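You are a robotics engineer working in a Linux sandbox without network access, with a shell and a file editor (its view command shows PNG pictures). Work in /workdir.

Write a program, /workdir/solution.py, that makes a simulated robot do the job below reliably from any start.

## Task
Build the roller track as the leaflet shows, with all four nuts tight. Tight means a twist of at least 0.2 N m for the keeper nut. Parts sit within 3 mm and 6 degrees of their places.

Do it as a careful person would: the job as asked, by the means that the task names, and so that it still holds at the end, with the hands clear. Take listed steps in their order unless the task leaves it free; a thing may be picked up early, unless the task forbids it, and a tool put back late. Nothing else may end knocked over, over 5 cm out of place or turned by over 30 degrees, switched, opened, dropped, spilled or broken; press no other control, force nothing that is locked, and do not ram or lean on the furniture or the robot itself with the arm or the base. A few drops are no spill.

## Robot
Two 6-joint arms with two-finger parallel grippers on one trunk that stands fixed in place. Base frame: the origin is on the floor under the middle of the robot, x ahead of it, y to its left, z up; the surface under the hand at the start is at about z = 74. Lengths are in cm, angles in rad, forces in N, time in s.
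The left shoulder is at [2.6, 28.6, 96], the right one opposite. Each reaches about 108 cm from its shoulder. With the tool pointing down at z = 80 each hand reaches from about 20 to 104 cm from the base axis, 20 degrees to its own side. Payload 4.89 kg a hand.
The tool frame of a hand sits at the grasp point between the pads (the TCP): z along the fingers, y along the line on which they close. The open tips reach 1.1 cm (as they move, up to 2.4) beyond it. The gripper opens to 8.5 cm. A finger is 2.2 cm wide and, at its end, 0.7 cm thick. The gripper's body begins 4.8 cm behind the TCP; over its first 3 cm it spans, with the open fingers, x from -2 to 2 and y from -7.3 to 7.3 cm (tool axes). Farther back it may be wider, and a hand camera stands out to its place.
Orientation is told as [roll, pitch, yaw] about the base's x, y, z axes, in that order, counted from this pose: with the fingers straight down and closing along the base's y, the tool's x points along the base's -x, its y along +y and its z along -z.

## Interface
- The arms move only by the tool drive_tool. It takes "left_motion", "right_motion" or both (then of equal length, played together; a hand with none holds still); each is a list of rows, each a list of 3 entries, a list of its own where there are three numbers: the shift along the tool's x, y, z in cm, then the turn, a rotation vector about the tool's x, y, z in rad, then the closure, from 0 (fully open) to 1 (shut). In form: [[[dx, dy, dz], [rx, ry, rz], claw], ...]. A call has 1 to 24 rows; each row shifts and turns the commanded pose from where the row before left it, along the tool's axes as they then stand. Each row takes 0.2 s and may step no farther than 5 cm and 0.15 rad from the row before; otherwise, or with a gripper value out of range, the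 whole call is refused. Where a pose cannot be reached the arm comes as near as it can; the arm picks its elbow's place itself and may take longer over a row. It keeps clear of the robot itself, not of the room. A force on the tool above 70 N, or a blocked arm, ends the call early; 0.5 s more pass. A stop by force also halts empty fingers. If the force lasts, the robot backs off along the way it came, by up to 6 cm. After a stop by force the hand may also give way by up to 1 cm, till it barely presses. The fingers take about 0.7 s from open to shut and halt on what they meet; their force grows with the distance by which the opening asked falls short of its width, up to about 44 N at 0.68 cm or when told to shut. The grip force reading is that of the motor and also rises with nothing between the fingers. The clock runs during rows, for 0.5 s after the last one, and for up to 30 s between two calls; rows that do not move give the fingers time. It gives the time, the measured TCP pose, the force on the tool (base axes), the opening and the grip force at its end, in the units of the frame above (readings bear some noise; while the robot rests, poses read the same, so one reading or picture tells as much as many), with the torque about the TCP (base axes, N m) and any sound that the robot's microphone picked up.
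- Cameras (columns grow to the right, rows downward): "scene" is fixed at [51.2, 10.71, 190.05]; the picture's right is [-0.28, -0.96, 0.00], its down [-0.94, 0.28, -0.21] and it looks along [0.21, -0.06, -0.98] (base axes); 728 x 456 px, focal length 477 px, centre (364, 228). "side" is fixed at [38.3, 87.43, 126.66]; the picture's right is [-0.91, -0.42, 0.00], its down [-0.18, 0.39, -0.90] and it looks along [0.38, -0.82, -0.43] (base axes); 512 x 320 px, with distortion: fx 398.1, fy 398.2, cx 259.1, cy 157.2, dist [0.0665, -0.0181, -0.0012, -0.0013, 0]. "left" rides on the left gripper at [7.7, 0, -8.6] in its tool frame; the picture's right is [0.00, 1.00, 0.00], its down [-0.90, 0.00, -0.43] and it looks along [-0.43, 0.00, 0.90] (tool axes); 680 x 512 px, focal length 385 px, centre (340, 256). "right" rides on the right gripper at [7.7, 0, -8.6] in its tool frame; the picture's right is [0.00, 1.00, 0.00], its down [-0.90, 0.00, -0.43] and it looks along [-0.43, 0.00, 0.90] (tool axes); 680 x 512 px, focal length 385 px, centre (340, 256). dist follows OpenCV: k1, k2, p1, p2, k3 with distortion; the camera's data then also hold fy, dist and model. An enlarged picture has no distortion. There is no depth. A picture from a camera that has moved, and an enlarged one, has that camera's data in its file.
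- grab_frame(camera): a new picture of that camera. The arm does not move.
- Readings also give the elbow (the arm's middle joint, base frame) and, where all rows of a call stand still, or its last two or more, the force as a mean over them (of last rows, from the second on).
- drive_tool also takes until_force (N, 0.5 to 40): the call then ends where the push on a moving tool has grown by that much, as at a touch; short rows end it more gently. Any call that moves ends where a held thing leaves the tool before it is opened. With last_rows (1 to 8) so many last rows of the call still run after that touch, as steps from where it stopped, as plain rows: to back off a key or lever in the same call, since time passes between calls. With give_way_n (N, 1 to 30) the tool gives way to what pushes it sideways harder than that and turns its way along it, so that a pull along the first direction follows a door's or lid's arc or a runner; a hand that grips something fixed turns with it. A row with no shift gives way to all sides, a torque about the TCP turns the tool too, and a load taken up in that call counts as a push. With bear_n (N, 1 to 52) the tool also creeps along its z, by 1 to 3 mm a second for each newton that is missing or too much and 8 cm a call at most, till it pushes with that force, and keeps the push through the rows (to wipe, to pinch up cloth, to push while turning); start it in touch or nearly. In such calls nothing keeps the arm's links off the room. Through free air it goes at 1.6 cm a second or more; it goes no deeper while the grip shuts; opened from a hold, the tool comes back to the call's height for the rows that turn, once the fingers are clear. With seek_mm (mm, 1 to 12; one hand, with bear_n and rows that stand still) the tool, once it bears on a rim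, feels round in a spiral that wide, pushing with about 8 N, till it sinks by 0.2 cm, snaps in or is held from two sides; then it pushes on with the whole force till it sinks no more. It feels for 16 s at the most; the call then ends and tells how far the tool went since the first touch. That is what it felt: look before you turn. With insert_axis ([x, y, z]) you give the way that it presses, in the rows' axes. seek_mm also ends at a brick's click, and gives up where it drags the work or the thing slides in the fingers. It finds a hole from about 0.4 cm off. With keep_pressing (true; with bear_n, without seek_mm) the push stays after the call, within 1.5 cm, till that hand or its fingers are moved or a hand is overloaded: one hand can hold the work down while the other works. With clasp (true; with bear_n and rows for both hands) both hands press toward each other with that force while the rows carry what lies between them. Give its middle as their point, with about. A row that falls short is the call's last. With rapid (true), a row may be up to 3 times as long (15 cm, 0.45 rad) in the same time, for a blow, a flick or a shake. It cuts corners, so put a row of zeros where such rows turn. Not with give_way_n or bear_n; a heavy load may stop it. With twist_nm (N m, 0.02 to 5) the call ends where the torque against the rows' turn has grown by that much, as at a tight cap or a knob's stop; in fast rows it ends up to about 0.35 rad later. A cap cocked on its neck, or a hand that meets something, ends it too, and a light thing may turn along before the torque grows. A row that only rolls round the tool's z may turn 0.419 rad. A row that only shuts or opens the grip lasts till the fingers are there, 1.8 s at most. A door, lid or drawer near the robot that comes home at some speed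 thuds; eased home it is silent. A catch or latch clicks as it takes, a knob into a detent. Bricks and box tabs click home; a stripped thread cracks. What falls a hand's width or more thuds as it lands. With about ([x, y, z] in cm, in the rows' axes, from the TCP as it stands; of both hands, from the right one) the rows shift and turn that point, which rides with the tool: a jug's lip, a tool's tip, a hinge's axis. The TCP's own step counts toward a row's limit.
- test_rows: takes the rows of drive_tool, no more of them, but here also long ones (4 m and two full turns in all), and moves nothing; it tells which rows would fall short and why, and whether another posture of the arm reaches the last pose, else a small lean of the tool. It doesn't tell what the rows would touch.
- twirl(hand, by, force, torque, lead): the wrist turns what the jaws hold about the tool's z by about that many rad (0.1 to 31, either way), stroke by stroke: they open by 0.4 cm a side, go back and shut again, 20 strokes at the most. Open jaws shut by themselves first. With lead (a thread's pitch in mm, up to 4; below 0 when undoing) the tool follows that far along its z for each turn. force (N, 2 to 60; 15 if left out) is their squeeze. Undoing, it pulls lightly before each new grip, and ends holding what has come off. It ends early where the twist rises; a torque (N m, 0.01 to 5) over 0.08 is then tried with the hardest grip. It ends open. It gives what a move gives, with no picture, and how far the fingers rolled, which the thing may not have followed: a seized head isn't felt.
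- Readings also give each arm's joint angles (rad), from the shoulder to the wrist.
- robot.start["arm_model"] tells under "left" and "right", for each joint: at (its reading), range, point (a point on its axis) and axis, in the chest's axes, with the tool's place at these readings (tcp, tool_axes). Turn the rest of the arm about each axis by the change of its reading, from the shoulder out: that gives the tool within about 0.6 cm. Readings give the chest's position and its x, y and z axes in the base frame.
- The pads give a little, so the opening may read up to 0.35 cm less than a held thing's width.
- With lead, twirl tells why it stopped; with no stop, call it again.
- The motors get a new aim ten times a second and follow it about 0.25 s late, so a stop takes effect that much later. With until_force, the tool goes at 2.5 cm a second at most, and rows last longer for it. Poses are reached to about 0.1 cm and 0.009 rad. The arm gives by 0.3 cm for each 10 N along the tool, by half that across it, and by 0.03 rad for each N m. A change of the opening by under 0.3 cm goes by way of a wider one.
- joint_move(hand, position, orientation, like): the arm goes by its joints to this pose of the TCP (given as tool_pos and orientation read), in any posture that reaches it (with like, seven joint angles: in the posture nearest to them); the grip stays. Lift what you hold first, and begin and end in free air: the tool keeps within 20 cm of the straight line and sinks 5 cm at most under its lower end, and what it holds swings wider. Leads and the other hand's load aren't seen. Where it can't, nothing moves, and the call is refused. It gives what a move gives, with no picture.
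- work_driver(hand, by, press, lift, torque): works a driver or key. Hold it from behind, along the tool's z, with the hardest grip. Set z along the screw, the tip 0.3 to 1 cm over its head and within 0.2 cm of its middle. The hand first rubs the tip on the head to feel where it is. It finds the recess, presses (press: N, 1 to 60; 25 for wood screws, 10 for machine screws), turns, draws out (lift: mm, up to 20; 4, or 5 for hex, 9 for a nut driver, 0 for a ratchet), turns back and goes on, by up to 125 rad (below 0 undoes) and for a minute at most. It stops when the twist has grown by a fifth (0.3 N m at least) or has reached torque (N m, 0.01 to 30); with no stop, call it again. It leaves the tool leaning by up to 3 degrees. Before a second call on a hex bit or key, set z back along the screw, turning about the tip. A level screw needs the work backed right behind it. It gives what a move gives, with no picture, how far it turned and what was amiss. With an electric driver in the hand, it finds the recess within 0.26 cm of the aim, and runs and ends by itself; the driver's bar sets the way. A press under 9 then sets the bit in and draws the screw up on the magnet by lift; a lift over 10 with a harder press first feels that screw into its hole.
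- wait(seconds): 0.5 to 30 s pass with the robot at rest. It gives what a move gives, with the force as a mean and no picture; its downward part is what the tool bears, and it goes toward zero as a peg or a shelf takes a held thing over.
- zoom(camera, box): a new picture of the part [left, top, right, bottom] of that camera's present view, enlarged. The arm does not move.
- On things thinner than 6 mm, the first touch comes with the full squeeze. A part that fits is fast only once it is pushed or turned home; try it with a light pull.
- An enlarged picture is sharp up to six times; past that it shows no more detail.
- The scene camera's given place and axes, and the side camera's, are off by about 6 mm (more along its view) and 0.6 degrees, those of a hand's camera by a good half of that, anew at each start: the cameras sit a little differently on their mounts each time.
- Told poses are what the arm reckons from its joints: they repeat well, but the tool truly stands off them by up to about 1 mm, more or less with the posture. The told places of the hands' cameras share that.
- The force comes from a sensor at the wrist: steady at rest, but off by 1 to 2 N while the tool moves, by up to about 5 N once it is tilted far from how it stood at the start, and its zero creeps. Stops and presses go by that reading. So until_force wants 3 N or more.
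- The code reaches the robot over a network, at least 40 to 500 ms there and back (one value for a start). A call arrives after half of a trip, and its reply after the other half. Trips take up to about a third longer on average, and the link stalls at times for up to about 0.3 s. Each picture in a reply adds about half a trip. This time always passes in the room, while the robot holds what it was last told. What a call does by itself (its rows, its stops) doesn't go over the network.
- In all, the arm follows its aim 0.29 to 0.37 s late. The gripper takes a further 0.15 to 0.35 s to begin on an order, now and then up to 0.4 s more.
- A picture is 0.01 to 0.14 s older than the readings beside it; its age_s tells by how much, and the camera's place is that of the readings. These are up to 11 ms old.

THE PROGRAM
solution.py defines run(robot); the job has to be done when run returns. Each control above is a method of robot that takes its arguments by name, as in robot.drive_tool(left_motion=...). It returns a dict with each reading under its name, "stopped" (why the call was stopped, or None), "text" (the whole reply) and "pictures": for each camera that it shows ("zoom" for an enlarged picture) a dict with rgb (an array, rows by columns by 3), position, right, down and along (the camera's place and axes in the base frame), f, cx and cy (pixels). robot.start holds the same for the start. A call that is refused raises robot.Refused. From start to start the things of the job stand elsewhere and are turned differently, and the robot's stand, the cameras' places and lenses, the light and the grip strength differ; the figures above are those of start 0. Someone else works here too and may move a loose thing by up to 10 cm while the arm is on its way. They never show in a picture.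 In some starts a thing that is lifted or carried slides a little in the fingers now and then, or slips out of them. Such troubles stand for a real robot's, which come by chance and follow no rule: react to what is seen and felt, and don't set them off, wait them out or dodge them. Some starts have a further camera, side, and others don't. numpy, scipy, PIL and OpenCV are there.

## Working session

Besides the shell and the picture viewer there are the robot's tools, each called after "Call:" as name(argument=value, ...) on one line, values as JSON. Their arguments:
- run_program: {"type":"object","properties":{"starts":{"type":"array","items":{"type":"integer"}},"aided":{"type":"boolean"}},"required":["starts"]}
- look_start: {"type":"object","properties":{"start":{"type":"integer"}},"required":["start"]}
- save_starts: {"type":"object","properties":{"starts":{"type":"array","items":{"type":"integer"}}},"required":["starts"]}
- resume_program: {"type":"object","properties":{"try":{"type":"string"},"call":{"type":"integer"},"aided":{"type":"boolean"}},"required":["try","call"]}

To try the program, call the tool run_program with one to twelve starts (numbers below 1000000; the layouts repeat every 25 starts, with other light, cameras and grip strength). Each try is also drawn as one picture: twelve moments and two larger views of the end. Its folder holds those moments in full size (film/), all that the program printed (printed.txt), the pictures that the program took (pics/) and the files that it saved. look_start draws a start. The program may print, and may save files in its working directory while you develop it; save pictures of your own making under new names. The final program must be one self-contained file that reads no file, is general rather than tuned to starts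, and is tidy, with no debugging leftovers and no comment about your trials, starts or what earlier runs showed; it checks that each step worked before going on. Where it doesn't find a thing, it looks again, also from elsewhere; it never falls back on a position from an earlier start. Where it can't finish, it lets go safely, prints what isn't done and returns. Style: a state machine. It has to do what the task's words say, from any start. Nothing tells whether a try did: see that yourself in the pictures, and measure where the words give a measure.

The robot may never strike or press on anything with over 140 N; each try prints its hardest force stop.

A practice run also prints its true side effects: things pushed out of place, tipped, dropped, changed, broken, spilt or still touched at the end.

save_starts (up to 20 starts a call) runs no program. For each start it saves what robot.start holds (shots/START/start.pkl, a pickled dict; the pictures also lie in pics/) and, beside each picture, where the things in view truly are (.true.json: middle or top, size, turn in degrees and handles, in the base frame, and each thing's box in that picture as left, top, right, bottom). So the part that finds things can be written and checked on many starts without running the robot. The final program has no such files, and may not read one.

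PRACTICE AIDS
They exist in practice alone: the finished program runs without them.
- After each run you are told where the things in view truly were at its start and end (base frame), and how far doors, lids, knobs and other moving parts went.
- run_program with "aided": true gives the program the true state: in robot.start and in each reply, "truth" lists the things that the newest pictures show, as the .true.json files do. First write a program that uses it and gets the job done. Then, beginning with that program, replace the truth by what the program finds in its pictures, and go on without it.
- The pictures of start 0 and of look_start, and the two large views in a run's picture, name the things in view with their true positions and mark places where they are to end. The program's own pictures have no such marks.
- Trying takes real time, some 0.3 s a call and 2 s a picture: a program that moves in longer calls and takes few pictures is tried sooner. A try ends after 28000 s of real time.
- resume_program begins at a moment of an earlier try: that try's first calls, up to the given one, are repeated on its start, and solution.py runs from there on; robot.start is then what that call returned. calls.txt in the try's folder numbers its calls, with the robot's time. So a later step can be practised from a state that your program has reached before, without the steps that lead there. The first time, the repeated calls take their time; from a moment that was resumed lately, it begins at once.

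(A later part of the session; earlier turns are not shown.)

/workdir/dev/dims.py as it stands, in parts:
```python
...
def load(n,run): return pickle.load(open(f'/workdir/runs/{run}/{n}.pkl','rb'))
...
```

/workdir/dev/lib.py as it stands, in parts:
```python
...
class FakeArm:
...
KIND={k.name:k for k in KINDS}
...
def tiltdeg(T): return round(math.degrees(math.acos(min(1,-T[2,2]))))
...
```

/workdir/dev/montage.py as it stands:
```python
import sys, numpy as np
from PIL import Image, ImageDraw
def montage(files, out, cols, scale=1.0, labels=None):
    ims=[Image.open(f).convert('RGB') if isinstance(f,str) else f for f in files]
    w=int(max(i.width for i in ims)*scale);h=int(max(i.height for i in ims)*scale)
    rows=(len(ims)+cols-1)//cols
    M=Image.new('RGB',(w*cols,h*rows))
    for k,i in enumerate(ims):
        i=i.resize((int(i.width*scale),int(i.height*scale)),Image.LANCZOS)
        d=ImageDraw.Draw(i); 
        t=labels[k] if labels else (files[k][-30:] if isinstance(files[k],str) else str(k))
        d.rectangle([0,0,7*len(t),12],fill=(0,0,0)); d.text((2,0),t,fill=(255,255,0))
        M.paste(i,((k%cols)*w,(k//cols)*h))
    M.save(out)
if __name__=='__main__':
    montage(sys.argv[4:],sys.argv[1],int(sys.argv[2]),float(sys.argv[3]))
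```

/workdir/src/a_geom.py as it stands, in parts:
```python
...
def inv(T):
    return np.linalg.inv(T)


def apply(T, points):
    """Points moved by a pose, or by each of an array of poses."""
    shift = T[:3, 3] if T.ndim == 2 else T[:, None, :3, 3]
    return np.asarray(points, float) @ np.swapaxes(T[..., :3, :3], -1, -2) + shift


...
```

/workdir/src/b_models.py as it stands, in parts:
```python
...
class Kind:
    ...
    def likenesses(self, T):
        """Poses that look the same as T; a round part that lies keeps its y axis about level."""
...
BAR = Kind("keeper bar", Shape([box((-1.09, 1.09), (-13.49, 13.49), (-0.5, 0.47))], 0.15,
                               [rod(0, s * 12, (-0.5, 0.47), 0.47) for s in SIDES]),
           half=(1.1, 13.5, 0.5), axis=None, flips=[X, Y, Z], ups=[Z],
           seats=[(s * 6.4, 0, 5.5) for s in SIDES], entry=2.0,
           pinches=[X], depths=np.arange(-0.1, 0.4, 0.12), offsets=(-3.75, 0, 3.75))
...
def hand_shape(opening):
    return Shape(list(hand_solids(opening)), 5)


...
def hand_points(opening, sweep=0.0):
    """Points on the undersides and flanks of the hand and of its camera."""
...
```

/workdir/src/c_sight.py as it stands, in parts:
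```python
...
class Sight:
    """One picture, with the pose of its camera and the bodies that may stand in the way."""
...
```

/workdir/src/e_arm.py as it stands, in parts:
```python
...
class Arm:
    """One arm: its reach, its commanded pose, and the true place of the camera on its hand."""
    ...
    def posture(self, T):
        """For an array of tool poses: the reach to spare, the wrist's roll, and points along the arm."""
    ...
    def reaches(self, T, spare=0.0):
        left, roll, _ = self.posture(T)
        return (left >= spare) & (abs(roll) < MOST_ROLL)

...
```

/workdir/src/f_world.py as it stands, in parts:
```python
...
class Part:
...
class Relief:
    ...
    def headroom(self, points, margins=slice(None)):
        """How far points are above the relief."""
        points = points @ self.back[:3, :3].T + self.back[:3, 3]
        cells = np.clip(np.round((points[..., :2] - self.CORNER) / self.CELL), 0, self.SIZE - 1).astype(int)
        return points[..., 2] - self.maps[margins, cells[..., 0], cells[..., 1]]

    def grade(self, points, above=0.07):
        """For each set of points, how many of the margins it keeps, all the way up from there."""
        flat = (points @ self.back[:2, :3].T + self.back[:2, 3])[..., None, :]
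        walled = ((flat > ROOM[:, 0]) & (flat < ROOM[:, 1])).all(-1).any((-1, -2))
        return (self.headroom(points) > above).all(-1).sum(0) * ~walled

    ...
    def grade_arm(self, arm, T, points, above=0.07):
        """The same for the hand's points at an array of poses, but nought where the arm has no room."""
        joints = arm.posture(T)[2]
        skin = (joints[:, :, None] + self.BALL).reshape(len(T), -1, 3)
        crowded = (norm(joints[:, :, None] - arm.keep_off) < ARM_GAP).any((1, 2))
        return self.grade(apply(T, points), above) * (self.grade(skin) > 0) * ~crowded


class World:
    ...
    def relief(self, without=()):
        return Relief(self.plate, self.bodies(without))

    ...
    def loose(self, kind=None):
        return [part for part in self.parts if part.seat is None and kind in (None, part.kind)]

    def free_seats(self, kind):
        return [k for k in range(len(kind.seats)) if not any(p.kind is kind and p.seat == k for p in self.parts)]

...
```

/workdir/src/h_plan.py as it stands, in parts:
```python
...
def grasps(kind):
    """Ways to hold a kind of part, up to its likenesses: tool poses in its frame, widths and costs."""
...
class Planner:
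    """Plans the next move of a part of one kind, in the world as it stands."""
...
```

```bash
cd /workdir && cat src/i_job.py dev/trace.py dev/lib.py build.sh
```

```text
# ----------------------------------------------------------------------------------------------
# The job, as a state machine.
# ----------------------------------------------------------------------------------------------

HOVER = 0.35  # how far above its entry a part is lined up
PITCH, TIGHT = 1.25, 0.4  # the studs' pitch in mm, and the torque for the nuts in N m
MOST_MOVES, MOST_SEARCHES = 70, 4


def backward(tool):
    """The way out of a grip: as nearly up as the pads allow."""
    return unit(Z - tool[2, 1] * tool[:3, 1])


class Job:
    """Each state is a method that returns the next state. Between moves, the hands are at cruising height."""

    def __init__(self, robot):
        readings = dict(robot.start)
        self.robot, self.readings = robot, readings
        self.arms = [Arm(robot, readings, side) for side in ("right", "left")]
        self.world = World()
        self.scene = None
        self.move = None
        self.hold = None  # the tool's pose in the frame of the part that is being moved
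        self.hint = None  # where to look first for something that has gone astray
        self.moves = self.searches = 0

    def run(self):
        state = self.locate
        while state:
            state = state()

    # Helpers

    def note(self, text):
        print(f"{self.readings['clock']:6.0f} s  {text}")

    def park(self, arm):
        if norm(arm.tool[:3, 3] - arm.home[:3, 3]) > 3:
            arm.drive(route(self.world, arm, arm.home) or [arm.aim])

    def travel(self, arm, goal, load=None):
        """Takes a hand to cruising height above a pose, with the other arm out of the way."""
        poses = route(self.world, arm, goal, load)
        if poses is None:
            return False
        for other in self.arms:
            if other is not arm:
                self.park(other)
        return arm.drive(poses)

    def view(self, arms, target, distance, direction):
        """A list with a picture of a point of the table, or an empty one if no hand gets there."""
        world = self.world
        for arm, T in viewpoints(world, arms, apply(world.plate, target), distance, world.plate[:3, :3] @ direction)[:6]:
            arm.aim_fingers(FULL_OPENING)
            if self.travel(arm, T):
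                return [arm.look()]
        return []

    def scan(self, sides, offset=0):
        """Pictures of the halves of the table."""
        sights = []
        for side in sides:
            for x, y in ((-12, 24), (-12, 47), (11, 47), (11, 24), (15, 0), (-15, 0))[:6 if side < 0 else 4]:
                sights += self.view(self.arms[::-side], (x + offset, side * y - offset, 0), 31, np.array([0.1 * offset, 0, -1]))
        return sights

    def is_holding(self):
        return -0.6 < self.move.arm.opening - self.move.width < 0.25

    def withdraw(self):
        """Opens the fingers a little and takes them up to cruising height."""
        arm = self.move.arm
        if arm.claw == 1:
            arm.set_fingers(max(self.move.width, arm.opening) + 2 * RELEASE_SWEEP)
        out = arm.within_reach(shifted(arm.aim, 2.5 * backward(arm.aim))[None])[0]
        arm.go(out, 1.0)
        self.travel(arm, arm.aim)

    def setback(self, text, is_lost=False):
        """Ends a move that went wrong, and has the place looked at again."""
        part = self.move.part
        self.note(f"{part.kind.name}: {text}")
        part.failures += 1
        self.hint = part.place
        if is_lost and part in self.world.parts:
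            self.world.parts.remove(part)
        self.withdraw()
        return self.search

    # States

    def locate(self):
        """Finds the plate and the leaflet roughly, in the scene picture."""
        world, picture = self.world, self.robot.start["pictures"]["scene"]
        self.scene = Sight(picture, pose(picture["position"], np.transpose([picture[k] for k in ("right", "down", "along")])))
        plate, shown = match_plate(self.scene, guess_plate(self.scene)[1], 2.5)
        world.plate = pose((*plate[:2, 3], TABLE_HEIGHT), plate[:3, :3])
        self.scene.camera = world.plate @ inv(plate) @ self.scene.camera
        world.leaflet = find_leaflet([self.scene], world.plate)
        choose_homes(world, self.arms)
        return self.survey

    def survey(self):
        """Looks over the whole table from close by, calibrates the hands' cameras and finds the parts."""
        world, sights, close = self.world, [], []
        for arm in self.arms:
            sights += self.scan([arm.outward])
            for angle in (-1.3, 0.3, 1.9):
                direction = rot(-arm.outward * angle * Z) @ (0.4, 0, -1)
                close += self.view([arm], (0, 4 * arm.outward, 2), 26, direction)
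        sights += close
        for arm in self.arms:
            own = [sight for sight in sights if sight.arm is arm] or [arm.look()]
            arm.tint = np.median([table_tint(sight) for sight in own], 0)
            arm.mount = pose(np.median([find_fingers(sight)[:3, 3] for sight in own[:4]], 0), MOUNT[:3, :3])
            for sight in own:
                sight.camera = sight.tool @ arm.mount
        rough = best([match_plate(sight, world.plate, 3.0)[::-1] for sight in close])[1]
        plate = calibrate(sights, rough, [(LEAFLET, world.leaflet)])
        self.scene.camera = plate @ inv(world.plate) @ self.scene.camera
        world.plate = plate
        world.leaflet = find_leaflet([self.scene, *sights], plate)
        review(world, sights, TABLE_TOP)
        self.note(f"found {len(world.parts)} parts")
        return self.choose

    def choose(self):
        """Picks the next move, in the leaflet's order."""
        world = self.world
        kind = next((kind for kind in KINDS if world.free_seats(kind)), None)
        if kind is None:
            return self.finish
        self.moves += 1
        if self.moves > MOST_MOVES:
            return self.finish
        self.move = plan(world, self.arms, kind) if world.loose(kind) else None
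        if self.move is None:
            self.searches += 1
            return self.search if self.searches <= MOST_SEARCHES else self.finish
        self.hold = inv(self.move.part.pose) @ self.move.pick
        return self.approach

    def search(self):
        """Looks about the place of a mishap, or else over the whole table, from new angles."""
        world = self.world
        if self.hint is None:
            review(world, self.scan(SIDES, 3 * (-1) ** self.searches * (self.searches // 2)), TABLE_TOP)
        else:
            target = apply(inv(world.plate), self.hint) * (1, 1, 0)
            arms = sorted(self.arms, key=lambda arm: arm is not self.move.arm)
            sights = [sight for direction in ((0.1, -0.35, -1), (0.1, 0.35, -1))
                      for sight in self.view(arms, target, 30, np.array(direction))]
            review(world, sights, around(world, self.hint, 25))
        self.hint = None
        return self.choose

    def approach(self):
        """Brings the hand above the part and looks whether it's still there."""
        world, move = self.world, self.move
        arm, part, before = move.arm, move.part, move.part.pose
        arm.aim_fingers(move.width + 2 * (PICK_SWEEP + (0, 0, 0.2, 0.6)[move.room]))
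        if not self.travel(arm, shifted(move.pick, 3 * backward(move.pick))):
            return self.setback("no way to it")
        if not recognise(world, part, [arm.look()]):
            part.pose = before
            return self.setback("not where it was", is_lost=True)
        distance, angle = part.kind.apart(before, part.pose)
        part.pose = part.kind.nearest(part.pose, before)
        return self.grip if distance < 0.3 and angle < 0.1 else self.choose

    def grip(self):
        arm, part = self.move.arm, self.move.part
        pick = part.pose @ self.hold
        above = arm.within_reach(shifted(pick, 3 * backward(pick))[None])[0]
        arm.drive([*line(arm.aim, above), *line(above, pick, 1.0)], until_force=TOUCH)
        if norm(arm.tool[:3, 3] - pick[:3, 3]) > 0.3:
            return self.setback("something is in the fingers' way")
        arm.home_in(pick, 0.07)
        self.hold = inv(part.pose) @ arm.tool
        arm.set_fingers(0)
        if not self.is_holding():
            return self.setback("missed it")
        self.hold[:3, 3] -= (self.hold[:3, 3] @ self.hold[:3, 1]) * self.hold[:3, 1]
        self.world.parts.remove(part)
        return self.carry

    def carry(self):
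        move = self.move
        arm, part = move.arm, move.part
        arrived = self.travel(arm, move.goal, apply(inv(self.hold), part.kind.shape.corners[::3]))
        part.pose = arm.tool @ inv(self.hold)
        if not self.is_holding():
            return self.setback("it slipped out", is_lost=True)
        if not arrived:
            self.note("carry stopped: " + str(self.readings["stopped"]))
        return self.set_down if move.seat is None else self.line_up

    def set_down(self):
        """Lowers the part till the table takes it."""
        move = self.move
        arm, part = move.arm, move.part
        arm.go(shifted(move.goal, -0.4 * Z), 1.0, until_force=TOUCH)
        part.pose = arm.tool @ inv(self.hold)
        if not self.is_holding():
            return self.setback("it slipped out", is_lost=True)
        self.withdraw()
        self.world.parts.append(part)
        if not recognise(self.world, part, [arm.look()]):
            return self.setback("not where it was put", is_lost=True)
        self.note(f"{part.kind.name} set down on the table")
        return self.choose

    def seat_in_view(self):
        """Looks at the held part and at its seat; gives the tool pose that would put it there."""
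        world, move = self.world, self.move
        arm, part, kind = move.arm, move.part, move.part.kind
        sight = arm.look()
        _, part.pose = fit_held(kind, self.hold, sight, world.bodies())
        self.hold = inv(part.pose) @ arm.tool
        others = [part.body for part in (part, *world.parts)]
        plate = fit(PLATE, world.plate, [sight], (0.2, 0.2, 0.1, 0.003, 0.003, 0.005), 0.25, None, others)
        return kind.nearest(plate @ kind.seats[move.seat], move.goal @ inv(self.hold)) @ self.hold

    def line_up(self):
        """Brings the part just above its seat, by sight."""
        arm, kind = self.move.arm, self.move.part.kind
        self.goal = self.move.goal
        for _ in range(4):
            if not self.is_holding():
                return self.setback("it slipped out", is_lost=True)
            self.goal = self.seat_in_view()
            above = shifted(self.goal, (kind.entry + HOVER) * Z)
            if norm(above[:3, 3] - arm.tool[:3, 3]) < 0.35 and angle_between(above, arm.tool) < 0.03:
                break
            arm.go(above, 1.0, until_force=TOUCH)
        arm.home_in(above, 0.03, apply(inv(self.hold), kind.half * Y))
        return self.screw if kind is NUT else self.insert

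    def height_left(self):
        return self.move.arm.tool[2, 3] - self.goal[2, 3]

    def insert(self):
        """Slides the part home; where it lands on a rim, it feels for the hole."""
        arm, kind = self.move.arm, self.move.part.kind
        arm.shift(-(self.height_left() + 0.25) * Z, 0.5, until_force=TOUCH)
        if self.height_left() > 0.2 and self.is_holding():
            self.note(f"seek at {self.height_left():.2f}")
            arm.drive([arm.aim] * 2, bear_n=10, seek_mm=4, insert_axis=(-arm.aim[2, :3]).tolist())
        if not self.is_holding():
            return self.setback("it slipped out", is_lost=True)
        if self.height_left() > 0.2:
            self.note(f"not in: {self.height_left():.2f}")
            arm.shift((kind.entry + HOVER - self.height_left()) * Z, 1.0)
            self.move.part.failures += 1
            if self.move.part.failures < 4:
                return self.line_up
        return self.confirm

    def screw(self):
        arm = self.move.arm
        arm.shift(-(self.height_left() + 0.25) * Z, 0.3, until_force=TOUCH)
        self.note(f"nut touches at {self.height_left():.2f}")
        for _ in range(4):
            reply = self.robot.twirl(hand=arm.side, by=25, torque=TIGHT, lead=PITCH)
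            arm.take_in(reply, True)
            self.note(f"left {self.height_left():.2f} " + reply["text"][:400])
            if reply["stopped"]:
                break
        return self.confirm

    def confirm(self):
        """Lets go, and looks whether the part sits in its place."""
        world, move = self.world, self.move
        part, kind = move.part, move.part.kind
        self.withdraw()
        sight, others = move.arm.look(), world.bodies()
        seat = world.plate @ kind.seats[move.seat]
        part.pose = fit(kind.shape, seat, [sight], (0.1, 0.1, 0.3, 0.03, 0.03, 0.03), 0.25, world.plate[:3, :3], others)
        distance, angle = kind.apart(seat, part.pose)
        merit = support(kind.shape, part.pose, [sight], others)
        self.note(f"{kind.name} {move.seat}: {distance:.2f} {angle:.3f} {merit:.2f}")
        if distance > 0.3 or angle > 0.1 or merit < 0.4:
            return self.setback("not in its place", is_lost=True)
        part.pose, part.seat = seat, move.seat
        world.parts.append(part)
        self.searches = 0
        return self.choose

    def finish(self):
        for arm in self.arms:
            self.park(arm)
        for kind in KINDS:
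            if self.world.free_seats(kind):
                print(f"Not done: {len(self.world.free_seats(kind))} of the {kind.name}s are not in place.")


def run(robot):
    Job(robot).run()


# ---- development wrapper ----
import pickle, time, os, traceback
_LOG = open('trace.txt', 'w')
def _f(v, n=2): return np.round(np.asarray(v, float), n).tolist()
def log(*a):
    print(*a, file=_LOG); _LOG.flush()
class _Spy:
    def __init__(s, robot): s.r = robot; s.n = 0; s.start = robot.start; s.Refused = robot.Refused
    def __getattr__(s, name):
        fn = getattr(s.r, name)
        def call(**k):
            s.n += 1
            r = fn(**k)
            if name in ('grab_frame', 'zoom'):
                log(f'  #{s.n} {name} {k}'); return r
            side = k.get('hand') or ('left' if 'left_motion' in k else 'right')
            rows = k.get(side + '_motion', [])
            o = {a: (b if a != 'insert_axis' and a != 'about' else _f(b)) for a, b in k.items() if 'motion' not in a}
            extra = {a: b for a, b in r.items() if not a.startswith(('left_', 'right_', 'chest')) and a not in ('clock', 'stopped', 'text', 'pictures', 'truth')}
            log(f"  #{s.n} {name} {side[0]} rows {len(rows)} claw {round(rows[-1][2], 2) if rows else ''} {o} t={r.get('clock')} pos {r.get(side + '_tool_pos')} F {r.get(side + '_ft_force')} M {r.get(side + '_torque')} op {r.get(side + '_opening')} {r['stopped'] or ''} {extra or ''}")
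            return r
        return call
_looks = []
_look = Arm.look
def _look2(self):
    s = _look(self)
    _looks.append((self.robot.n, self.side, s.tool, self.mount, self.tint, self.opening, s.f, s.centre)); s.n = self.robot.n
    return s
Arm.look = _look2
_held = fit_held
def fit_held(kind, hold, sight, others):
    m, T = _held(kind, hold, sight, others)
    E = sight.tool @ inv(hold); R = sight.tool[:3, :3]
    log('    held', kind.name, round(m, 2), 'shift', _f(R.T @ (T[:3, 3] - E[:3, 3]), 3), 'turn', _f(R.T @ rotvec(T @ inv(E)), 3))
    _events.append(('held', sight.n, kind.name, T, E))
    return m, T
_events = []
_rec = recognise
def recognise(world, part, sights):
    b = part.pose; ok = _rec(world, part, sights); o = world.bodies([part])
    log('    recognise', part.kind.name, ok, _f(part.place), 'moved', _f(part.kind.apart(b, part.pose), 3), 'merit', round(credibility(world, part.kind, part.pose, clearest(sights, part.kind, part.pose, o, 3), o), 2))
    _events.append(('rec', sights[0].n, part.kind.name, part.pose, b))
    return ok
_home = Arm.home_in
def _home2(self, T, *a):
    e0 = T[:3, 3] - self.tool[:3, 3]; r = _home(self, T, *a)
    log('    home_in', _f(e0, 3), '->', _f(T[:3, 3] - self.tool[:3, 3], 3), _f(rotvec(T @ inv(self.tool)), 4)); return r
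Arm.home_in = _home2
def _note(self, text):
    log(f"* {self.readings['clock']:.0f} {text}")
Job.note = _note
def _dump(job):
    w = job.world
    return dict(plate=w.plate, leaflet=w.leaflet, parts=[(p.kind.name, p.pose, p.seat, p.failures) for p in w.parts], arms=[(a.side, a.mount, a.tint, a.home, a.keep_off, a.claw) for a in job.arms], hold=job.hold,
                move=job.move and (job.move.arm.side, job.move.part.kind.name, job.move.part.pose, *job.move[3:]), goal=getattr(job, 'goal', None))
def _restore(job, d):
    K = {k.name: k for k in KINDS}; w = job.world
    w.plate, w.leaflet = d['plate'], d['leaflet']
    for name, T, seat, failures in d['parts']:
        p = Part(K[name], T); p.seat = seat; p.failures = failures; w.parts.append(p)
    for a, v in zip(job.arms, d['arms']): _, a.mount, a.tint, a.home, a.keep_off, a.claw = v
    job.hold, job.goal = d['hold'], d['goal']
    if d['move']:
        side, name, T, *rest = d['move']
        part = next((p for p in w.parts if p.kind.name == name and np.allclose(p.pose, T)), None) or Part(K[name], T)
        job.move = Move(0, next(a for a in job.arms if a.side == side), part, *rest)
RESUME = None
STOP_AT = None
def run(robot):
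    spy = _Spy(robot); states = []
    if RESUME:
        past = pickle.load(open(f'/workdir/runs/{RESUME[0]}/states.pkl', 'rb'))
        name, d = [(name, d) for n, name, d in past['states'] if n == RESUME[1]][0]
        spy.start = {**past['start'], **{k: v for k, v in robot.start.items() if k != 'pictures'}}; spy.n = RESUME[1]
    job = Job(spy); state = job.locate
    if RESUME:
        _restore(job, d); state = getattr(job, name)
    try:
        while state:
            m = job.move
            log(f'[{spy.n}] {state.__name__}' + (f' {m.part.kind.name} {_f(m.part.place, 1)} -> {m.seat} {m.arm.side} cost {m.cost:.1f} w {m.width} room {m.room} tilt {math.degrees(math.acos(min(1, -m.pick[2, 2]))):.0f}/{math.degrees(math.acos(min(1, -m.goal[2, 2]))):.0f} hold {_f(job.hold[:3, 3])}' if state.__name__ == 'approach' else ''))
            states.append((spy.n, state.__name__, _dump(job)))
            if STOP_AT and STOP_AT(job, state.__name__): break
            state = state()
    except Exception:
        log(traceback.format_exc()); print(traceback.format_exc()[-600:])
    pickle.dump(dict(states=states, looks=_looks, events=_events, start={k: v for k, v in spy.start.items()}), open('states.pkl', 'wb'))
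    print('clock', job.readings['clock'], 'calls', spy.n, 'placed', sum(p.seat is not None for p in job.world.parts))
import sys,pickle,glob,time,json,os
for f in sorted(glob.glob('/workdir/src/*.py')): exec(compile(open(f).read(),f,'exec'))
from PIL import Image
from montage import montage
np.set_printoptions(precision=3,suppress=True,linewidth=200)
def draw(s,items,gain=1.2,scale=1,others=()):
    im=np.clip(s.rgb*float(gain),0,255).astype(np.uint8)
    if scale!=1: im=cv2.resize(im,None,fx=scale,fy=scale,interpolation=cv2.INTER_CUBIC)
    for sh,T,col in items:
        P,uv,n=s.outline(sh,T,others,limit=5000)
        uv=np.round((uv+0.5)*scale-0.5).astype(int); im[uv[:,1],uv[:,0]]=col
    return Image.fromarray(im)
def shot(s): return pickle.load(open(f'/workdir/shots/{s}/start.pkl','rb'))
def told(p): return pose(p['position'],np.array([p['right'],p['down'],p['along']]).T)
class FakeArm:
    def __init__(s,side): s.side=side; s.mount=MOUNT; s.tool=None
def load_survey(n):
    st,plate,leaf,log,truth=pickle.load(open(f'/workdir/runs/006_start{n}/survey.pkl','rb'))
    arms={s:FakeArm(s) for s in ('left','right')}
    sights=[]
    for side,tool,op,pic,tr,target in log:
        a=arms[side]; a.tool=tool
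        sights.append(Sight(pic,tool@a.mount,[(hand_shape(round(op,1)),tool)],a))
        sights[-1].told=told(pic)
    return st,plate,leaf,arms,sights,truth
SURV=[1,2,3,4,5,6,7,9,10,11,12,13]
KIND={k.name:k for k in KINDS}
def load_cal(n):
    st,plate,leaf,arms,sights,truth=load_survey(n)
    P,m,cams=pickle.load(open('/workdir/dev/calib.pkl','rb'))[n]
    for s,c in zip(sights,cams): s.camera=c
    for k in arms:
        arms[k].mount=m[k]; arms[k].tint=np.median([table_tint(s) for s in sights if s.arm is arms[k]],0)
    w=World(); w.plate=P; w.leaflet=leaf
    return st,w,sights,truth
def true_pose(t):
    k=KIND[t['name']]; yaw=math.radians(t['yaw'])
    yaw+=np.pi/2
    return k,pose(t['centre'],rot(yaw*Z))
def silhouette(s,shape,T):
    m=np.zeros(s.rgb.shape[:2],np.uint8)
    for h in shape.hulls:
        P=apply(T,h)
        if ((P-s.eye)@s.camera[:3,2]).min()<1: continue
        cv2.fillConvexPoly(m,cv2.convexHull(np.round(s.project(P)).astype(np.int32)),1)
    return m
def crop(s,items,centre,r=3.0,size=240,others=(),gain=1.6):
    c=s.project(centre); h=r*s.scale(centre); k=size/(2*h)
    M=np.array([[k,0,size/2-k*c[0]],[0,k,size/2-k*c[1]]])
    im=np.clip(cv2.warpAffine(s.rgb,M,(size,size),flags=cv2.INTER_CUBIC)*float(gain),0,255).astype(np.uint8)
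    for sh,T,col in items:
        P,uv,n=s.outline(sh,T,others,limit=5000)
        uv=np.round(uv*k+M[:,2]).astype(int); uv=uv[((uv>=0)&(uv<size)).all(1)]; im[uv[:,1],uv[:,0]]=col
    return Image.fromarray(im)
def true_world(n):
    st,w,sights,truth=load_cal(n)
    r=dict(st); arms=[Arm(None,r,'right'),Arm(None,r,'left')]
    choose_homes(w,arms)
    f=f'/workdir/dev/parts{n}.pkl'
    if not os.path.exists(f):
        for kind in (BAR,STOP,ROLLER,BLOCK,GUIDE,NUT): w.parts+=spot(w,kind,sights,len(kind.seats))
        pickle.dump([(p.kind.name,p.pose) for p in w.parts],open(f,'wb'))
    w.parts=[Part(KIND[k],T) for k,T in pickle.load(open(f,'rb'))]
    return w,arms
def tiltdeg(T): return round(math.degrees(math.acos(min(1,-T[2,2]))))
def dry_run(w,arms,verbose=True):
    out=[]
    for kind in KINDS:
        n=0
        while w.free_seats(kind):
            t0=time.time(); n+=1
            m=plan(w,arms,kind) if w.loose(kind) and n<14 else None
            if m is None: out.append(f'NO PLAN {kind.name} {w.free_seats(kind)} {[p.place.round() for p in w.loose(kind)]}'); break
            G=inv(m.part.pose)@m.pick
            out.append(f"{m.part.kind.name.split()[0][:2]}{m.part.kind.name.split()[1][:2]}>{m.seat}{m.arm.side[0]} c{m.cost:.1f} w{m.width} t{tiltdeg(m.pick)}/{tiltdeg(m.goal)} r{m.room} {time.time()-t0:.0f}s")
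            m.part.pose=m.goal@inv(G); m.part.seat=m.seat
    return out
#!/bin/bash
# build.sh [final | extra python line...]
cd /workdir
if [ "$1" = final ]; then cat src/*.py > solution.py; else cat src/*.py dev/trace.py > solution.py; for l in "$@"; do echo "$l" >> solution.py; done; fi
python -c "import ast;ast.parse(open('solution.py').read())" && wc -l solution.py
```

View /workdir/start0/pics/000_scene.png

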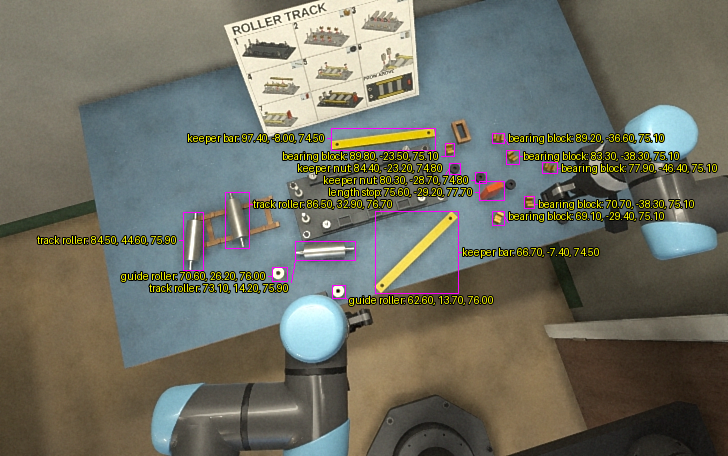

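```bash
cd /workdir && ls runs runs/007_start0 && grep -v "^  #" runs/007_start0/trace.txt | cut -c1-170 | grep -E "approach|\*|held" | head -70
```

```text
runs:
002_start0
003_start0
004_start0
004_start25
005_start0
006_start1
006_start10
006_start11
006_start12
006_start13
006_start2
006_start3
006_start4
006_start5
006_start6
006_start7
006_start9
007_start0
007_start1

runs/007_start0:
calls.txt
film
film.png
pics
printed.txt
solution.py
states.pkl
trace.txt
* 67 found 18 parts
[35] approach bearing block [69.1, -29.4, 75.1] -> 5 left cost 4.1 w 1.6 room 3 tilt 15/15 hold [0.0, 0.71, 2.64]
    held bearing block 0.9 shift [-0.122, -0.006, 0.031] turn [0.001, -0.002, -0.001]
    held bearing block 0.86 shift [0.034, -0.004, -0.024] turn [0.005, 0.003, -0.009]
* 124 bearing block 5: 0.06 0.033 0.91
[52] approach bearing block [89.8, -23.5, 75.1] -> 4 right cost 3.2 w 2.6 room 3 tilt 15/15 hold [-0.7, -0.0, 2.6]
* 140 bearing block: missed it
[64] approach bearing block [89.2, -36.6, 75.1] -> 4 right cost 3.2 w 2.6 room 3 tilt 15/15 hold [0.7, 0.0, 2.6]
    held bearing block 0.64 shift [0.041, -0.002, 0.007] turn [0.0, 0.005, 0.011]
    held bearing block 0.64 shift [0.019, -0.005, -0.012] turn [0.005, -0.005, 0.003]
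* 188 bearing block 4: 0.19 0.031 0.58
[81] approach bearing block [83.3, -38.3, 75.1] -> 3 right cost 2.6 w 2.6 room 3 tilt 8/8 hold [0.33, 0.0, 2.52]
    held bearing block 0.52 shift [0.034, -0.002, 0.017] turn [-0.001, -0.001, 0.005]
    held bearing block 0.65 shift [0.137, 0.003, 0.139] turn [0.009, -0.024, -0.002]
* 213 seek at 0.99
* 236 bearing block 3: 0.19 0.026 0.69
[99] approach bearing block [77.9, -46.4, 75.1] -> 2 right cost 1.9 w 2.6 room 3 tilt 0/0 hold [0.0, 0.0, 2.39]
    held bearing block 0.59 shift [-0.037, -0.008, 0.025] turn [0.003, 0.0, 0.006]
    held bearing block 0.52 shift [0.019, 0.007, -0.006] turn [-0.0, 0.0, -0.012]
* 267 bearing block 2: 0.18 0.033 0.73
[117] approach bearing block [70.8, -38.3, 75.1] -> 0 right cost 1.8 w 2.6 room 3 tilt 0/0 hold [0.0, -0.0, 2.39]
    held bearing block 0.6 shift [0.028, -0.006, 0.048] turn [0.001, -0.001, 0.018]
    held bearing block 0.51 shift [0.016, 0.005, 0.006] turn [-0.002, -0.004, -0.018]
* 291 seek at 0.93
* 302 bearing block 0: 0.18 0.032 0.67
[136] approach bearing block [83.8, -29.2, 75.1] -> 1 right cost 2.2 w 1.6 room 3 tilt 0/0 hold [-0.0, 0.0, 2.43]
    held bearing block 0.92 shift [-0.068, -0.005, 0.009] turn [-0.0, -0.009, -0.003]
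    held bearing block 0.91 shift [0.027, -0.008, -0.019] turn [0.002, 0.003, -0.007]
* 330 bearing block 1: 0.08 0.014 0.86
[153] approach track roller [73.1, 14.2, 75.8] -> 0 right cost 1.7 w 3.8 room 3 tilt 0/0 hold [2.0, -0.0, 1.77]
    held track roller 0.76 shift [0.049, -0.0, -0.031] turn [-0.0, 0.024, 0.004]
    held track roller 0.85 shift [0.047, 0.007, 0.043] turn [0.0, -0.023, 0.0]
* 361 track roller 0: 0.04 0.009 0.74
[170] approach track roller [86.5, 32.9, 76.6] -> 1 left cost 1.4 w 3.8 room 3 tilt 0/0 hold [0.0, -0.0, 1.07]
    held track roller 0.68 shift [0.005, -0.0, 0.008] turn [-0.0, -0.007, 0.002]
    held track roller 0.75 shift [0.022, -0.001, -0.072] turn [-0.0, -0.002, 0.0]
* 398 track roller 1: 0.07 0.009 0.78
[188] approach track roller [84.5, 44.6, 75.8] -> 2 left cost 1.9 w 3.8 room 3 tilt 6/0 hold [0.0, -0.19, 1.76]
    held track roller 0.64 shift [0.038, -0.003, 0.025] turn [-0.0, 0.001, -0.002]
    held track roller 0.67 shift [-0.0, -0.001, -0.004] turn [-0.0, -0.001, 0.0]
* 427 track roller 2: 0.15 0.011 0.69
[205] approach keeper bar [66.7, -7.4, 74.5] -> 1 right cost 4.6 w 2.2 room 3 tilt 15/15 hold [0.0, 4.34, 2.19]
    held keeper bar 0.93 shift [-0.16, 0.024, 0.195] turn [-0.001, 0.013, -0.001]
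    held keeper bar 0.95 shift [0.001, 0.003, -0.006] turn [-0.001, -0.0, 0.0]
* 459 keeper bar 1: 0.09 0.010 0.94
```

```bash
cd /workdir && cat > dev/rl.py <<'EOF'
from lib import *
def load_run(name):
    return pickle.load(open(f'/workdir/runs/{name}/states.pkl','rb'))
class J: pass
def world_at(run,n=None,name=None,idx=None):
    if idx is None:
        idx=[i for i,(k,nm,d) in enumerate(run['states']) if (n is None or k==n) and (name is None or nm==name)][-1]
    d=run['states'][idx][2]
    w=World(); w.plate,w.leaflet=d['plate'],d['leaflet']
    for nm,T,seat,f in d['parts']:
        p=Part(KIND[nm],T); p.seat=seat; p.failures=f; w.parts.append(p)
    r=dict(run['start']); arms=[Arm(None,r,'right'),Arm(None,r,'left')]
    for a,v in zip(arms,d['arms']): _,a.mount,a.tint,a.home,a.keep_off,a.claw=v
    return w,arms,d
def sight_at(name,run,n):
    e=[l for l in run['looks'] if l[0]==n][0]
    _,side,tool,mount,tint,op,f,c=e
    fn=glob.glob(f'/workdir/runs/{name}/pics/{n:03d}_{side}.*g')[0]
    a=FakeArm(side); a.tool=tool; a.mount=mount; a.tint=tint
    s=Sight(dict(rgb=np.array(Image.open(fn).convert('RGB')),f=f,cx=c[0]+.5,cy=c[1]+.5),tool@mount,[(hand_shape(round(op,1)),tool)],a); s.n=n
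    return s
EOF
cat > dev/t1.py <<'EOF'
from rl import *
run=load_run('007_start0')
w,arms,d=world_at(run,name='choose')
for p in w.parts: print(p.kind.name,p.seat,apply(inv(w.plate),p.place))
print(w.leaflet[:3,3],apply(inv(w.plate),w.leaflet[:3,3]))
P=Planner(w,arms,BAR); part=w.loose(BAR)[0]
for a in arms:
    pk=P.picks(a,part); print(a.side,'picks',np.isfinite(pk.cost).sum(),pk.cost.min())
    for s in w.free_seats(BAR):
        pu=P.puts(a,s); print('  puts',s,np.isfinite(pu.cost).sum(),pu.cost.min())
    poses,widths,_=grasps(BAR)
    tools=(BAR.likenesses(part.pose)[:,None]@poses).reshape(-1,4,4)
    tools=tools[tools[:,2,2]<-0.4]
    sp,roll,j=a.posture(tools); print('  best spare',sp.max(), (sp>0.5).sum())
    ok=tools[a.reaches(tools,0.5)]
    if len(ok):
        rel=P.relief(part)
        print('  hand',np.bincount(rel.grade(apply(ok,hand_points(2.2,0.35)))), 'arm',np.bincount(rel.grade_arm(a,ok,hand_points(2.2,0.35))), sorted({tiltdeg(t) for t in ok}))
EOF
cd dev && python t1.py
```

```text
keeper bar None [12.46  -8.016  0.481]
length stop None [ -9.407 -29.202   3.749]
guide roller None [-22.467  13.675   2.002]
guide roller None [-14.372  26.169   2.007]
keeper nut None [ -0.531 -23.155   0.727]
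keeper nut None [ -8.598 -35.449   0.745]
keeper nut None [ -4.636 -28.61    0.748]
keeper nut None [-20.755 -44.816   0.749]
bearing block 5 [6.4 7.5 3.9]
bearing block 4 [6.4 0.  3.9]
bearing block 3 [ 6.4 -7.5  3.9]
bearing block 2 [-6.4  7.5  3.9]
bearing block 0 [-6.4 -7.5  3.9]
bearing block 1 [-6.4 -0.   3.9]
track roller 0 [ 0.   -7.5   4.38]
track roller 1 [0.   0.   4.38]
track roller 2 [0.   7.5  4.38]
keeper bar 1 [ 6.4 -0.   5.5]
[106.935   0.008  73.96 ] [21.92   0.014  0.   ]
right picks 0 inf
  puts 0 86 0.3585524229772774
  best spare 3.4882817595544395 54
  hand [54] arm [54] [23, 30, 38, 45]
left picks 0 inf
  puts 0 86 0.35854957308268776
  best spare -6.513059754734343 0
```

```bash
cd /workdir && cat >> dev/t1.py <<'EOF'
a=arms[0]
tools=(BAR.likenesses(part.pose)[:,None]@poses).reshape(-1,4,4)
tools=tools[tools[:,2,2]<-0.4]; ok=tools[a.reaches(tools,0.5)]
hp=hand_points(2.2,0.35)
for T in ok[::4]:
    h=rel.headroom(apply(T,hp),0); k=h.argmin()
    print(tiltdeg(T),T[:3,3],h[k],hp[k],apply(T,hp[k:k+1]))
EOF
cd dev && python t1.py | tail -15; cd ..; sed -n '/^\[205\]/,/^\[22[0-9]\] choose/p' runs/007_start0/trace.txt | cut -c1-220
```

```text
  best spare -6.513059754734343 0
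45 [ 96.637 -13.484  76.217] -2.4027576501272705 [-0.467  4.75  -1.389] [[ 91.843 -13.409  77.528]]
45 [ 96.689 -13.148  75.878] -3.402169155564735 [ 0.467  4.75  -1.389] [[ 91.795 -13.725  76.528]]
38 [ 96.686 -13.168  76.338] -2.775696089452893 [ 0.467  4.75  -1.389] [[ 91.806 -13.649  77.155]]
38 [ 96.708 -13.023  76.148] -2.9660854172142166 [ 0.467  4.75  -1.389] [[ 91.828 -13.505  76.964]]
30 [ 96.716 -12.97   76.616] -2.346283729200806 [ 0.467  4.75  -1.389] [[ 91.854 -13.336  77.584]]
30 [ 96.743 -12.792  76.304] -2.658033808978132 [ 0.467  4.75  -1.389] [[ 91.882 -13.158  77.272]]
23 [ 96.775 -12.588  76.54 ] -2.7803185550327356 [-0.467  4.75  -1.389] [[ 92.064 -11.967  78.   ]]
23 [ 96.768 -12.633  76.651] -2.6694578758279874 [ 0.467 -4.75  -1.389] [[ 92.057 -12.012  78.111]]
30 [ 96.716 -12.97   76.616] -2.346283729200806 [-0.467 -4.75  -1.389] [[ 91.854 -13.336  77.584]]
30 [ 96.734 -12.851  76.408] -2.5541171157190377 [-0.467 -4.75  -1.389] [[ 91.872 -13.217  77.376]]
38 [97.243 -9.533 76.434] -3.2483600844412877 [-1.4   -4.75  -1.389] [[ 92.251 -10.747  76.682]]
38 [97.265 -9.389 76.243] -3.4387494122026254 [-1.4   -4.75  -1.389] [[ 92.274 -10.602  76.492]]
38 [97.287 -9.244 76.053] -3.629138739963949 [-1.4   -4.75  -1.389] [[ 92.296 -10.458  76.301]]
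45 [ 96.676 -13.232  75.962] -2.657289132358102 [ 0.467 -4.75  -1.389] [[ 91.882 -13.157  77.273]]
[205] choose
[205] approach keeper bar [66.7, -7.4, 74.5] -> 1 right cost 4.6 w 2.2 room 3 tilt 15/15 hold [0.0, 4.34, 2.19]
  #206 drive_tool l rows 21 claw 0.48 {} t=432.8 pos [35.08, 66.4, 109.87] F [-0.3, 0.2, 0.0] M [-0.01, -0.04, 0.0] op 4.35  {"left joints allow a turn about the tool's z of": [2.618, -3.316]}
  #207 drive_tool r rows 13 claw 0.52 {} t=436.1 pos [64.72, -3.57, 86.08] F [-0.1, -0.5, -0.4] M [0.05, -0.05, 0.0] op 4.08  {"right joints allow a turn about the tool's z of": [1.396, -4.538]}
  #208 grab_frame {'camera': 'right'}
    recognise keeper bar True [66.65, -7.29, 74.46] moved [0.17, 0.001] merit 0.93
[208] grip
  #209 drive_tool r rows 5 claw 0.52 {'until_force': 5.0} t=441.1 pos [64.67, -3.49, 76.6] F [0.3, 0.4, -0.1] M [-0.05, 0.01, -0.04] op 4.08  {"right joints allow a turn about the tool's z of": [1.396, -4.538]}
    home_in [-0.05, 0.037, 0.058] -> [-0.05, 0.037, 0.058] [-0.0024, 0.0009, -0.0]
  #210 drive_tool r rows 1 claw 1.0 {} t=442.6 pos [64.64, -3.49, 76.6] F [-0.5, 0.2, -0.1] M [-0.01, 0.04, -0.03] op 2.19  {"right joints allow a turn about the tool's z of": [1.396, -4.538]}
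[210] carry
  #211 drive_tool r rows 24 claw 1.0 {} t=448.3 pos [87.78, -4.3, 86.35] F [0.0, 0.1, -4.9] M [-0.19, 0.05, -0.03] op 2.19  {"right joints allow a turn about the tool's z of": [4.014, -2.094]}
  #212 drive_tool r rows 4 claw 1.0 {} t=449.9 pos [91.39, -4.37, 86.38] F [-0.7, 0.1, -4.8] M [-0.23, -0.12, -0.05] op 2.19  {"right joints allow a turn about the tool's z of": [4.363, -1.571]}
[212] line_up
  #213 grab_frame {'camera': 'right'}
    held keeper bar 0.93 shift [-0.16, 0.024, 0.195] turn [-0.001, 0.013, -0.001]
  #214 drive_tool r rows 3 claw 1.0 {'until_force': 5.0} t=452.3 pos [91.42, -4.48, 84.03] F [-0.3, 0.2, -4.2] M [-0.25, -0.06, -0.02] op 2.19  {"right joints allow a turn about the tool's z of": [4.363, -1.571]}
  #215 grab_frame {'camera': 'right'}
    held keeper bar 0.95 shift [0.001, 0.003, -0.006] turn [-0.001, -0.0, 0.0]
    home_in [-0.004, 0.03, -0.022] -> [-0.004, 0.03, -0.022] [-0.0027, 0.0019, -0.0006]
[215] insert
  #216 drive_tool r rows 6 claw 1.0 {'until_force': 5.0} t=455.1 pos [91.39, -4.48, 81.58] F [0.6, 0.6, -0.8] M [-0.42, -0.05, 0.03] op 2.19  {"right joints allow a turn about the tool's z of": [4.363, -1.571]}
[216] confirm
  #217 drive_tool r rows 1 claw 0.67 {} t=456.4 pos [91.45, -4.52, 81.45] F [-0.2, -0.2, -0.2] M [0.0, -0.05, -0.03] op 2.75  {"right joints allow a turn about the tool's z of": [4.363, -1.571]}
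  #218 drive_tool r rows 3 claw 0.67 {} t=457.8 pos [91.43, -4.51, 83.9] F [-0.3, -0.1, -0.5] M [0.02, -0.05, -0.04] op 2.75  {"right joints allow a turn about the tool's z of": [4.363, -1.571]}
  #219 drive_tool r rows 4 claw 0.67 {} t=459.4 pos [91.44, -4.52, 86.31] F [0.1, 0.2, -0.2] M [-0.04, -0.02, -0.03] op 2.75  {"right joints allow a turn about the tool's z of": [4.363, -1.571]}
  #220 grab_frame {'camera': 'right'}
* 459 keeper bar 1: 0.09 0.010 0.94
[220] choose
```

```bash
cd /workdir && ls shots shots/3 shots/3/pics; python -c "
import json
d=json.load(open('shots/3/pics/000_scene.true.json'))
print(type(d)); print(json.dumps(d)[:1800])"; cat dev/s9.py
```

```text
shots:
0
1
10
11
12
13
14
15
16
17
18
19
2
3
4
5
6
7
8
9

shots/3:
pics
start.pkl

shots/3/pics:
000_left.json
000_left.png
000_left.true.json
000_right.json
000_right.png
000_right.true.json
000_scene.json
000_scene.png
000_scene.true.json
000_side.json
000_side.png
000_side.true.json
<class 'dict'>
{"time_s": 0.0, "things": [{"name": "bearing block", "centre": [97.2, -21.6, 75.1], "size": [2.6, 1.6, 2.2], "yaw": 149.0, "tilt": 0, "foot_top_z": [74.0, 76.2], "box": [360, 157, 369, 169]}, {"name": "bearing block", "centre": [80.0, -26.0, 75.1], "size": [2.6, 1.6, 2.2], "yaw": 112.0, "tilt": 0, "foot_top_z": [74.0, 76.2], "box": [425, 164, 432, 176]}, {"name": "bearing block", "centre": [72.8, -37.8, 75.1], "size": [2.6, 1.6, 2.2], "yaw": 1.0, "tilt": 0, "foot_top_z": [74.0, 76.2]}, {"name": "bearing block", "centre": [69.0, -14.1, 75.1], "size": [2.6, 1.6, 2.2], "yaw": -95.0, "tilt": 0, "foot_top_z": [74.0, 76.2], "box": [446, 198, 457, 211]}, {"name": "bearing block", "centre": [76.0, -42.3, 75.1], "size": [2.6, 1.6, 2.2], "yaw": -160.0, "tilt": 0, "foot_top_z": [74.0, 76.2]}, {"name": "bearing block",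 "centre": [74.1, -25.5, 75.1], "size": [2.6, 1.6, 2.2], "yaw": -115.0, "tilt": 0, "foot_top_z": [74.0, 76.2], "box": [443, 171, 454, 183]}, {"name": "track roller", "centre": [95.0, 24.2, 75.9], "size": [3.8, 14.4, 3.8], "yaw": -51.0, "tilt": 56, "foot_top_z": [73.2, 78.5], "box": [246, 249, 312, 272]}, {"name": "track roller", "centre": [78.1, 32.9, 76.3], "size": [3.8, 14.4, 3.8], "yaw": -88.0, "tilt": 12, "foot_top_z": [73.4, 79.1], "box": [294, 292, 360, 327]}, {"name": "track roller", "centre": [70.5, 49.1, 75.9], "size": [3.8, 14.4, 3.8], "yaw": -162.0, "tilt": 0, "foot_top_z": [74.0, 77.8], "box": [302, 351, 334, 418]}, {"name": "keeper bar", "centre": [65.5, 0.0, 74.5], "size": [27.0, 2.2, 1.0], "yaw": -90.0, "tilt": 0, "foot_top_z": [74.0, 75.0], "box": [416, 209, 468, 280]}, {"name": "guide roller", "centre": [65.6, 25.5, 76.0], "size": [2.8, 2.8, 4.0], "yaw": -142.0, "tilt": 0, "foot_top_z": [74.0, 78.0], "box": [391, 296, 405, 319]}, {"name": "keeper bar"
exec(open('/workdir/dev/lib.py').read())
for k in KINDS:
    t0=time.time(); g=grasps(k); print(k.name,len(g[0]),g[2].min().round(2),round(time.time()-t0,1),end='; ')
print()
for n in map(int,sys.argv[1:]):
    w,arms=true_world(n)
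    print(n,[a.home[:3,3].round() for a in arms],' | '.join(dry_run(w,arms)))
```

```bash
cd /workdir && cat > dev/t2.py <<'EOF'
from rl import *
def truth(n):
    T={}
    for f in glob.glob(f'/workdir/shots/{n}/pics/*.true.json'):
        for t in json.load(open(f))['things']: T[(t['name'],*t['centre'])]=t
    return list(T.values())
if __name__=='__main__':
    names=set()
    for n in range(20):
        ts=truth(n); names|={t['name'] for t in ts}
        print(n,len(ts),[ (t['name'],t['centre'],t['yaw'],t['size']) for t in ts if t['name'] not in KIND][:3], ' '.join(f"{t['name'].split()[1][:3]}({t['centre'][0]:.0f},{t['centre'][1]:.0f},{t['yaw']:.0f})" for t in ts if t['name']=='keeper bar'))
    print(names)
EOF
cd dev && python t2.py | cut -c1-260
```

```text
0 16 [] bar(67,-7,-62) bar(97,-8,-99)
1 16 [] bar(63,-11,-90) bar(70,-4,-97)
2 16 [] bar(67,4,-88) bar(74,7,90)
3 16 [] bar(66,0,-90) bar(73,-1,-92)
4 16 [] bar(51,-43,-132) bar(58,-45,-137)
5 16 [] bar(65,19,86) bar(71,-5,-91)
6 16 [] bar(66,-2,-91) bar(72,-3,-90)
7 16 [] bar(65,6,-86) bar(71,-3,80)
8 16 [] bar(64,-19,-85) bar(71,-18,-97)
9 16 [] bar(66,11,-95) bar(71,-7,-90)
10 16 [] bar(64,-5,-95) bar(75,18,-98)
11 16 [] bar(66,5,105) bar(73,17,-88)
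12 16 [] bar(65,-5,81) bar(72,0,-90)
13 16 [] bar(60,-32,37) bar(51,-50,-132)
14 16 [] bar(73,0,-92) bar(65,-14,86)
15 16 [] bar(67,0,-93) bar(73,-2,-89)
16 16 [] bar(63,6,-92) bar(72,2,-88)
17 16 [] bar(66,-10,-90) bar(71,-20,-92)
18 16 [] bar(65,3,-79) bar(72,4,-93)
19 16 [] bar(64,-6,-83) bar(72,-15,96)
{'guide roller', 'keeper bar', 'length stop', 'track roller', 'keeper nut', 'bearing block'}
```

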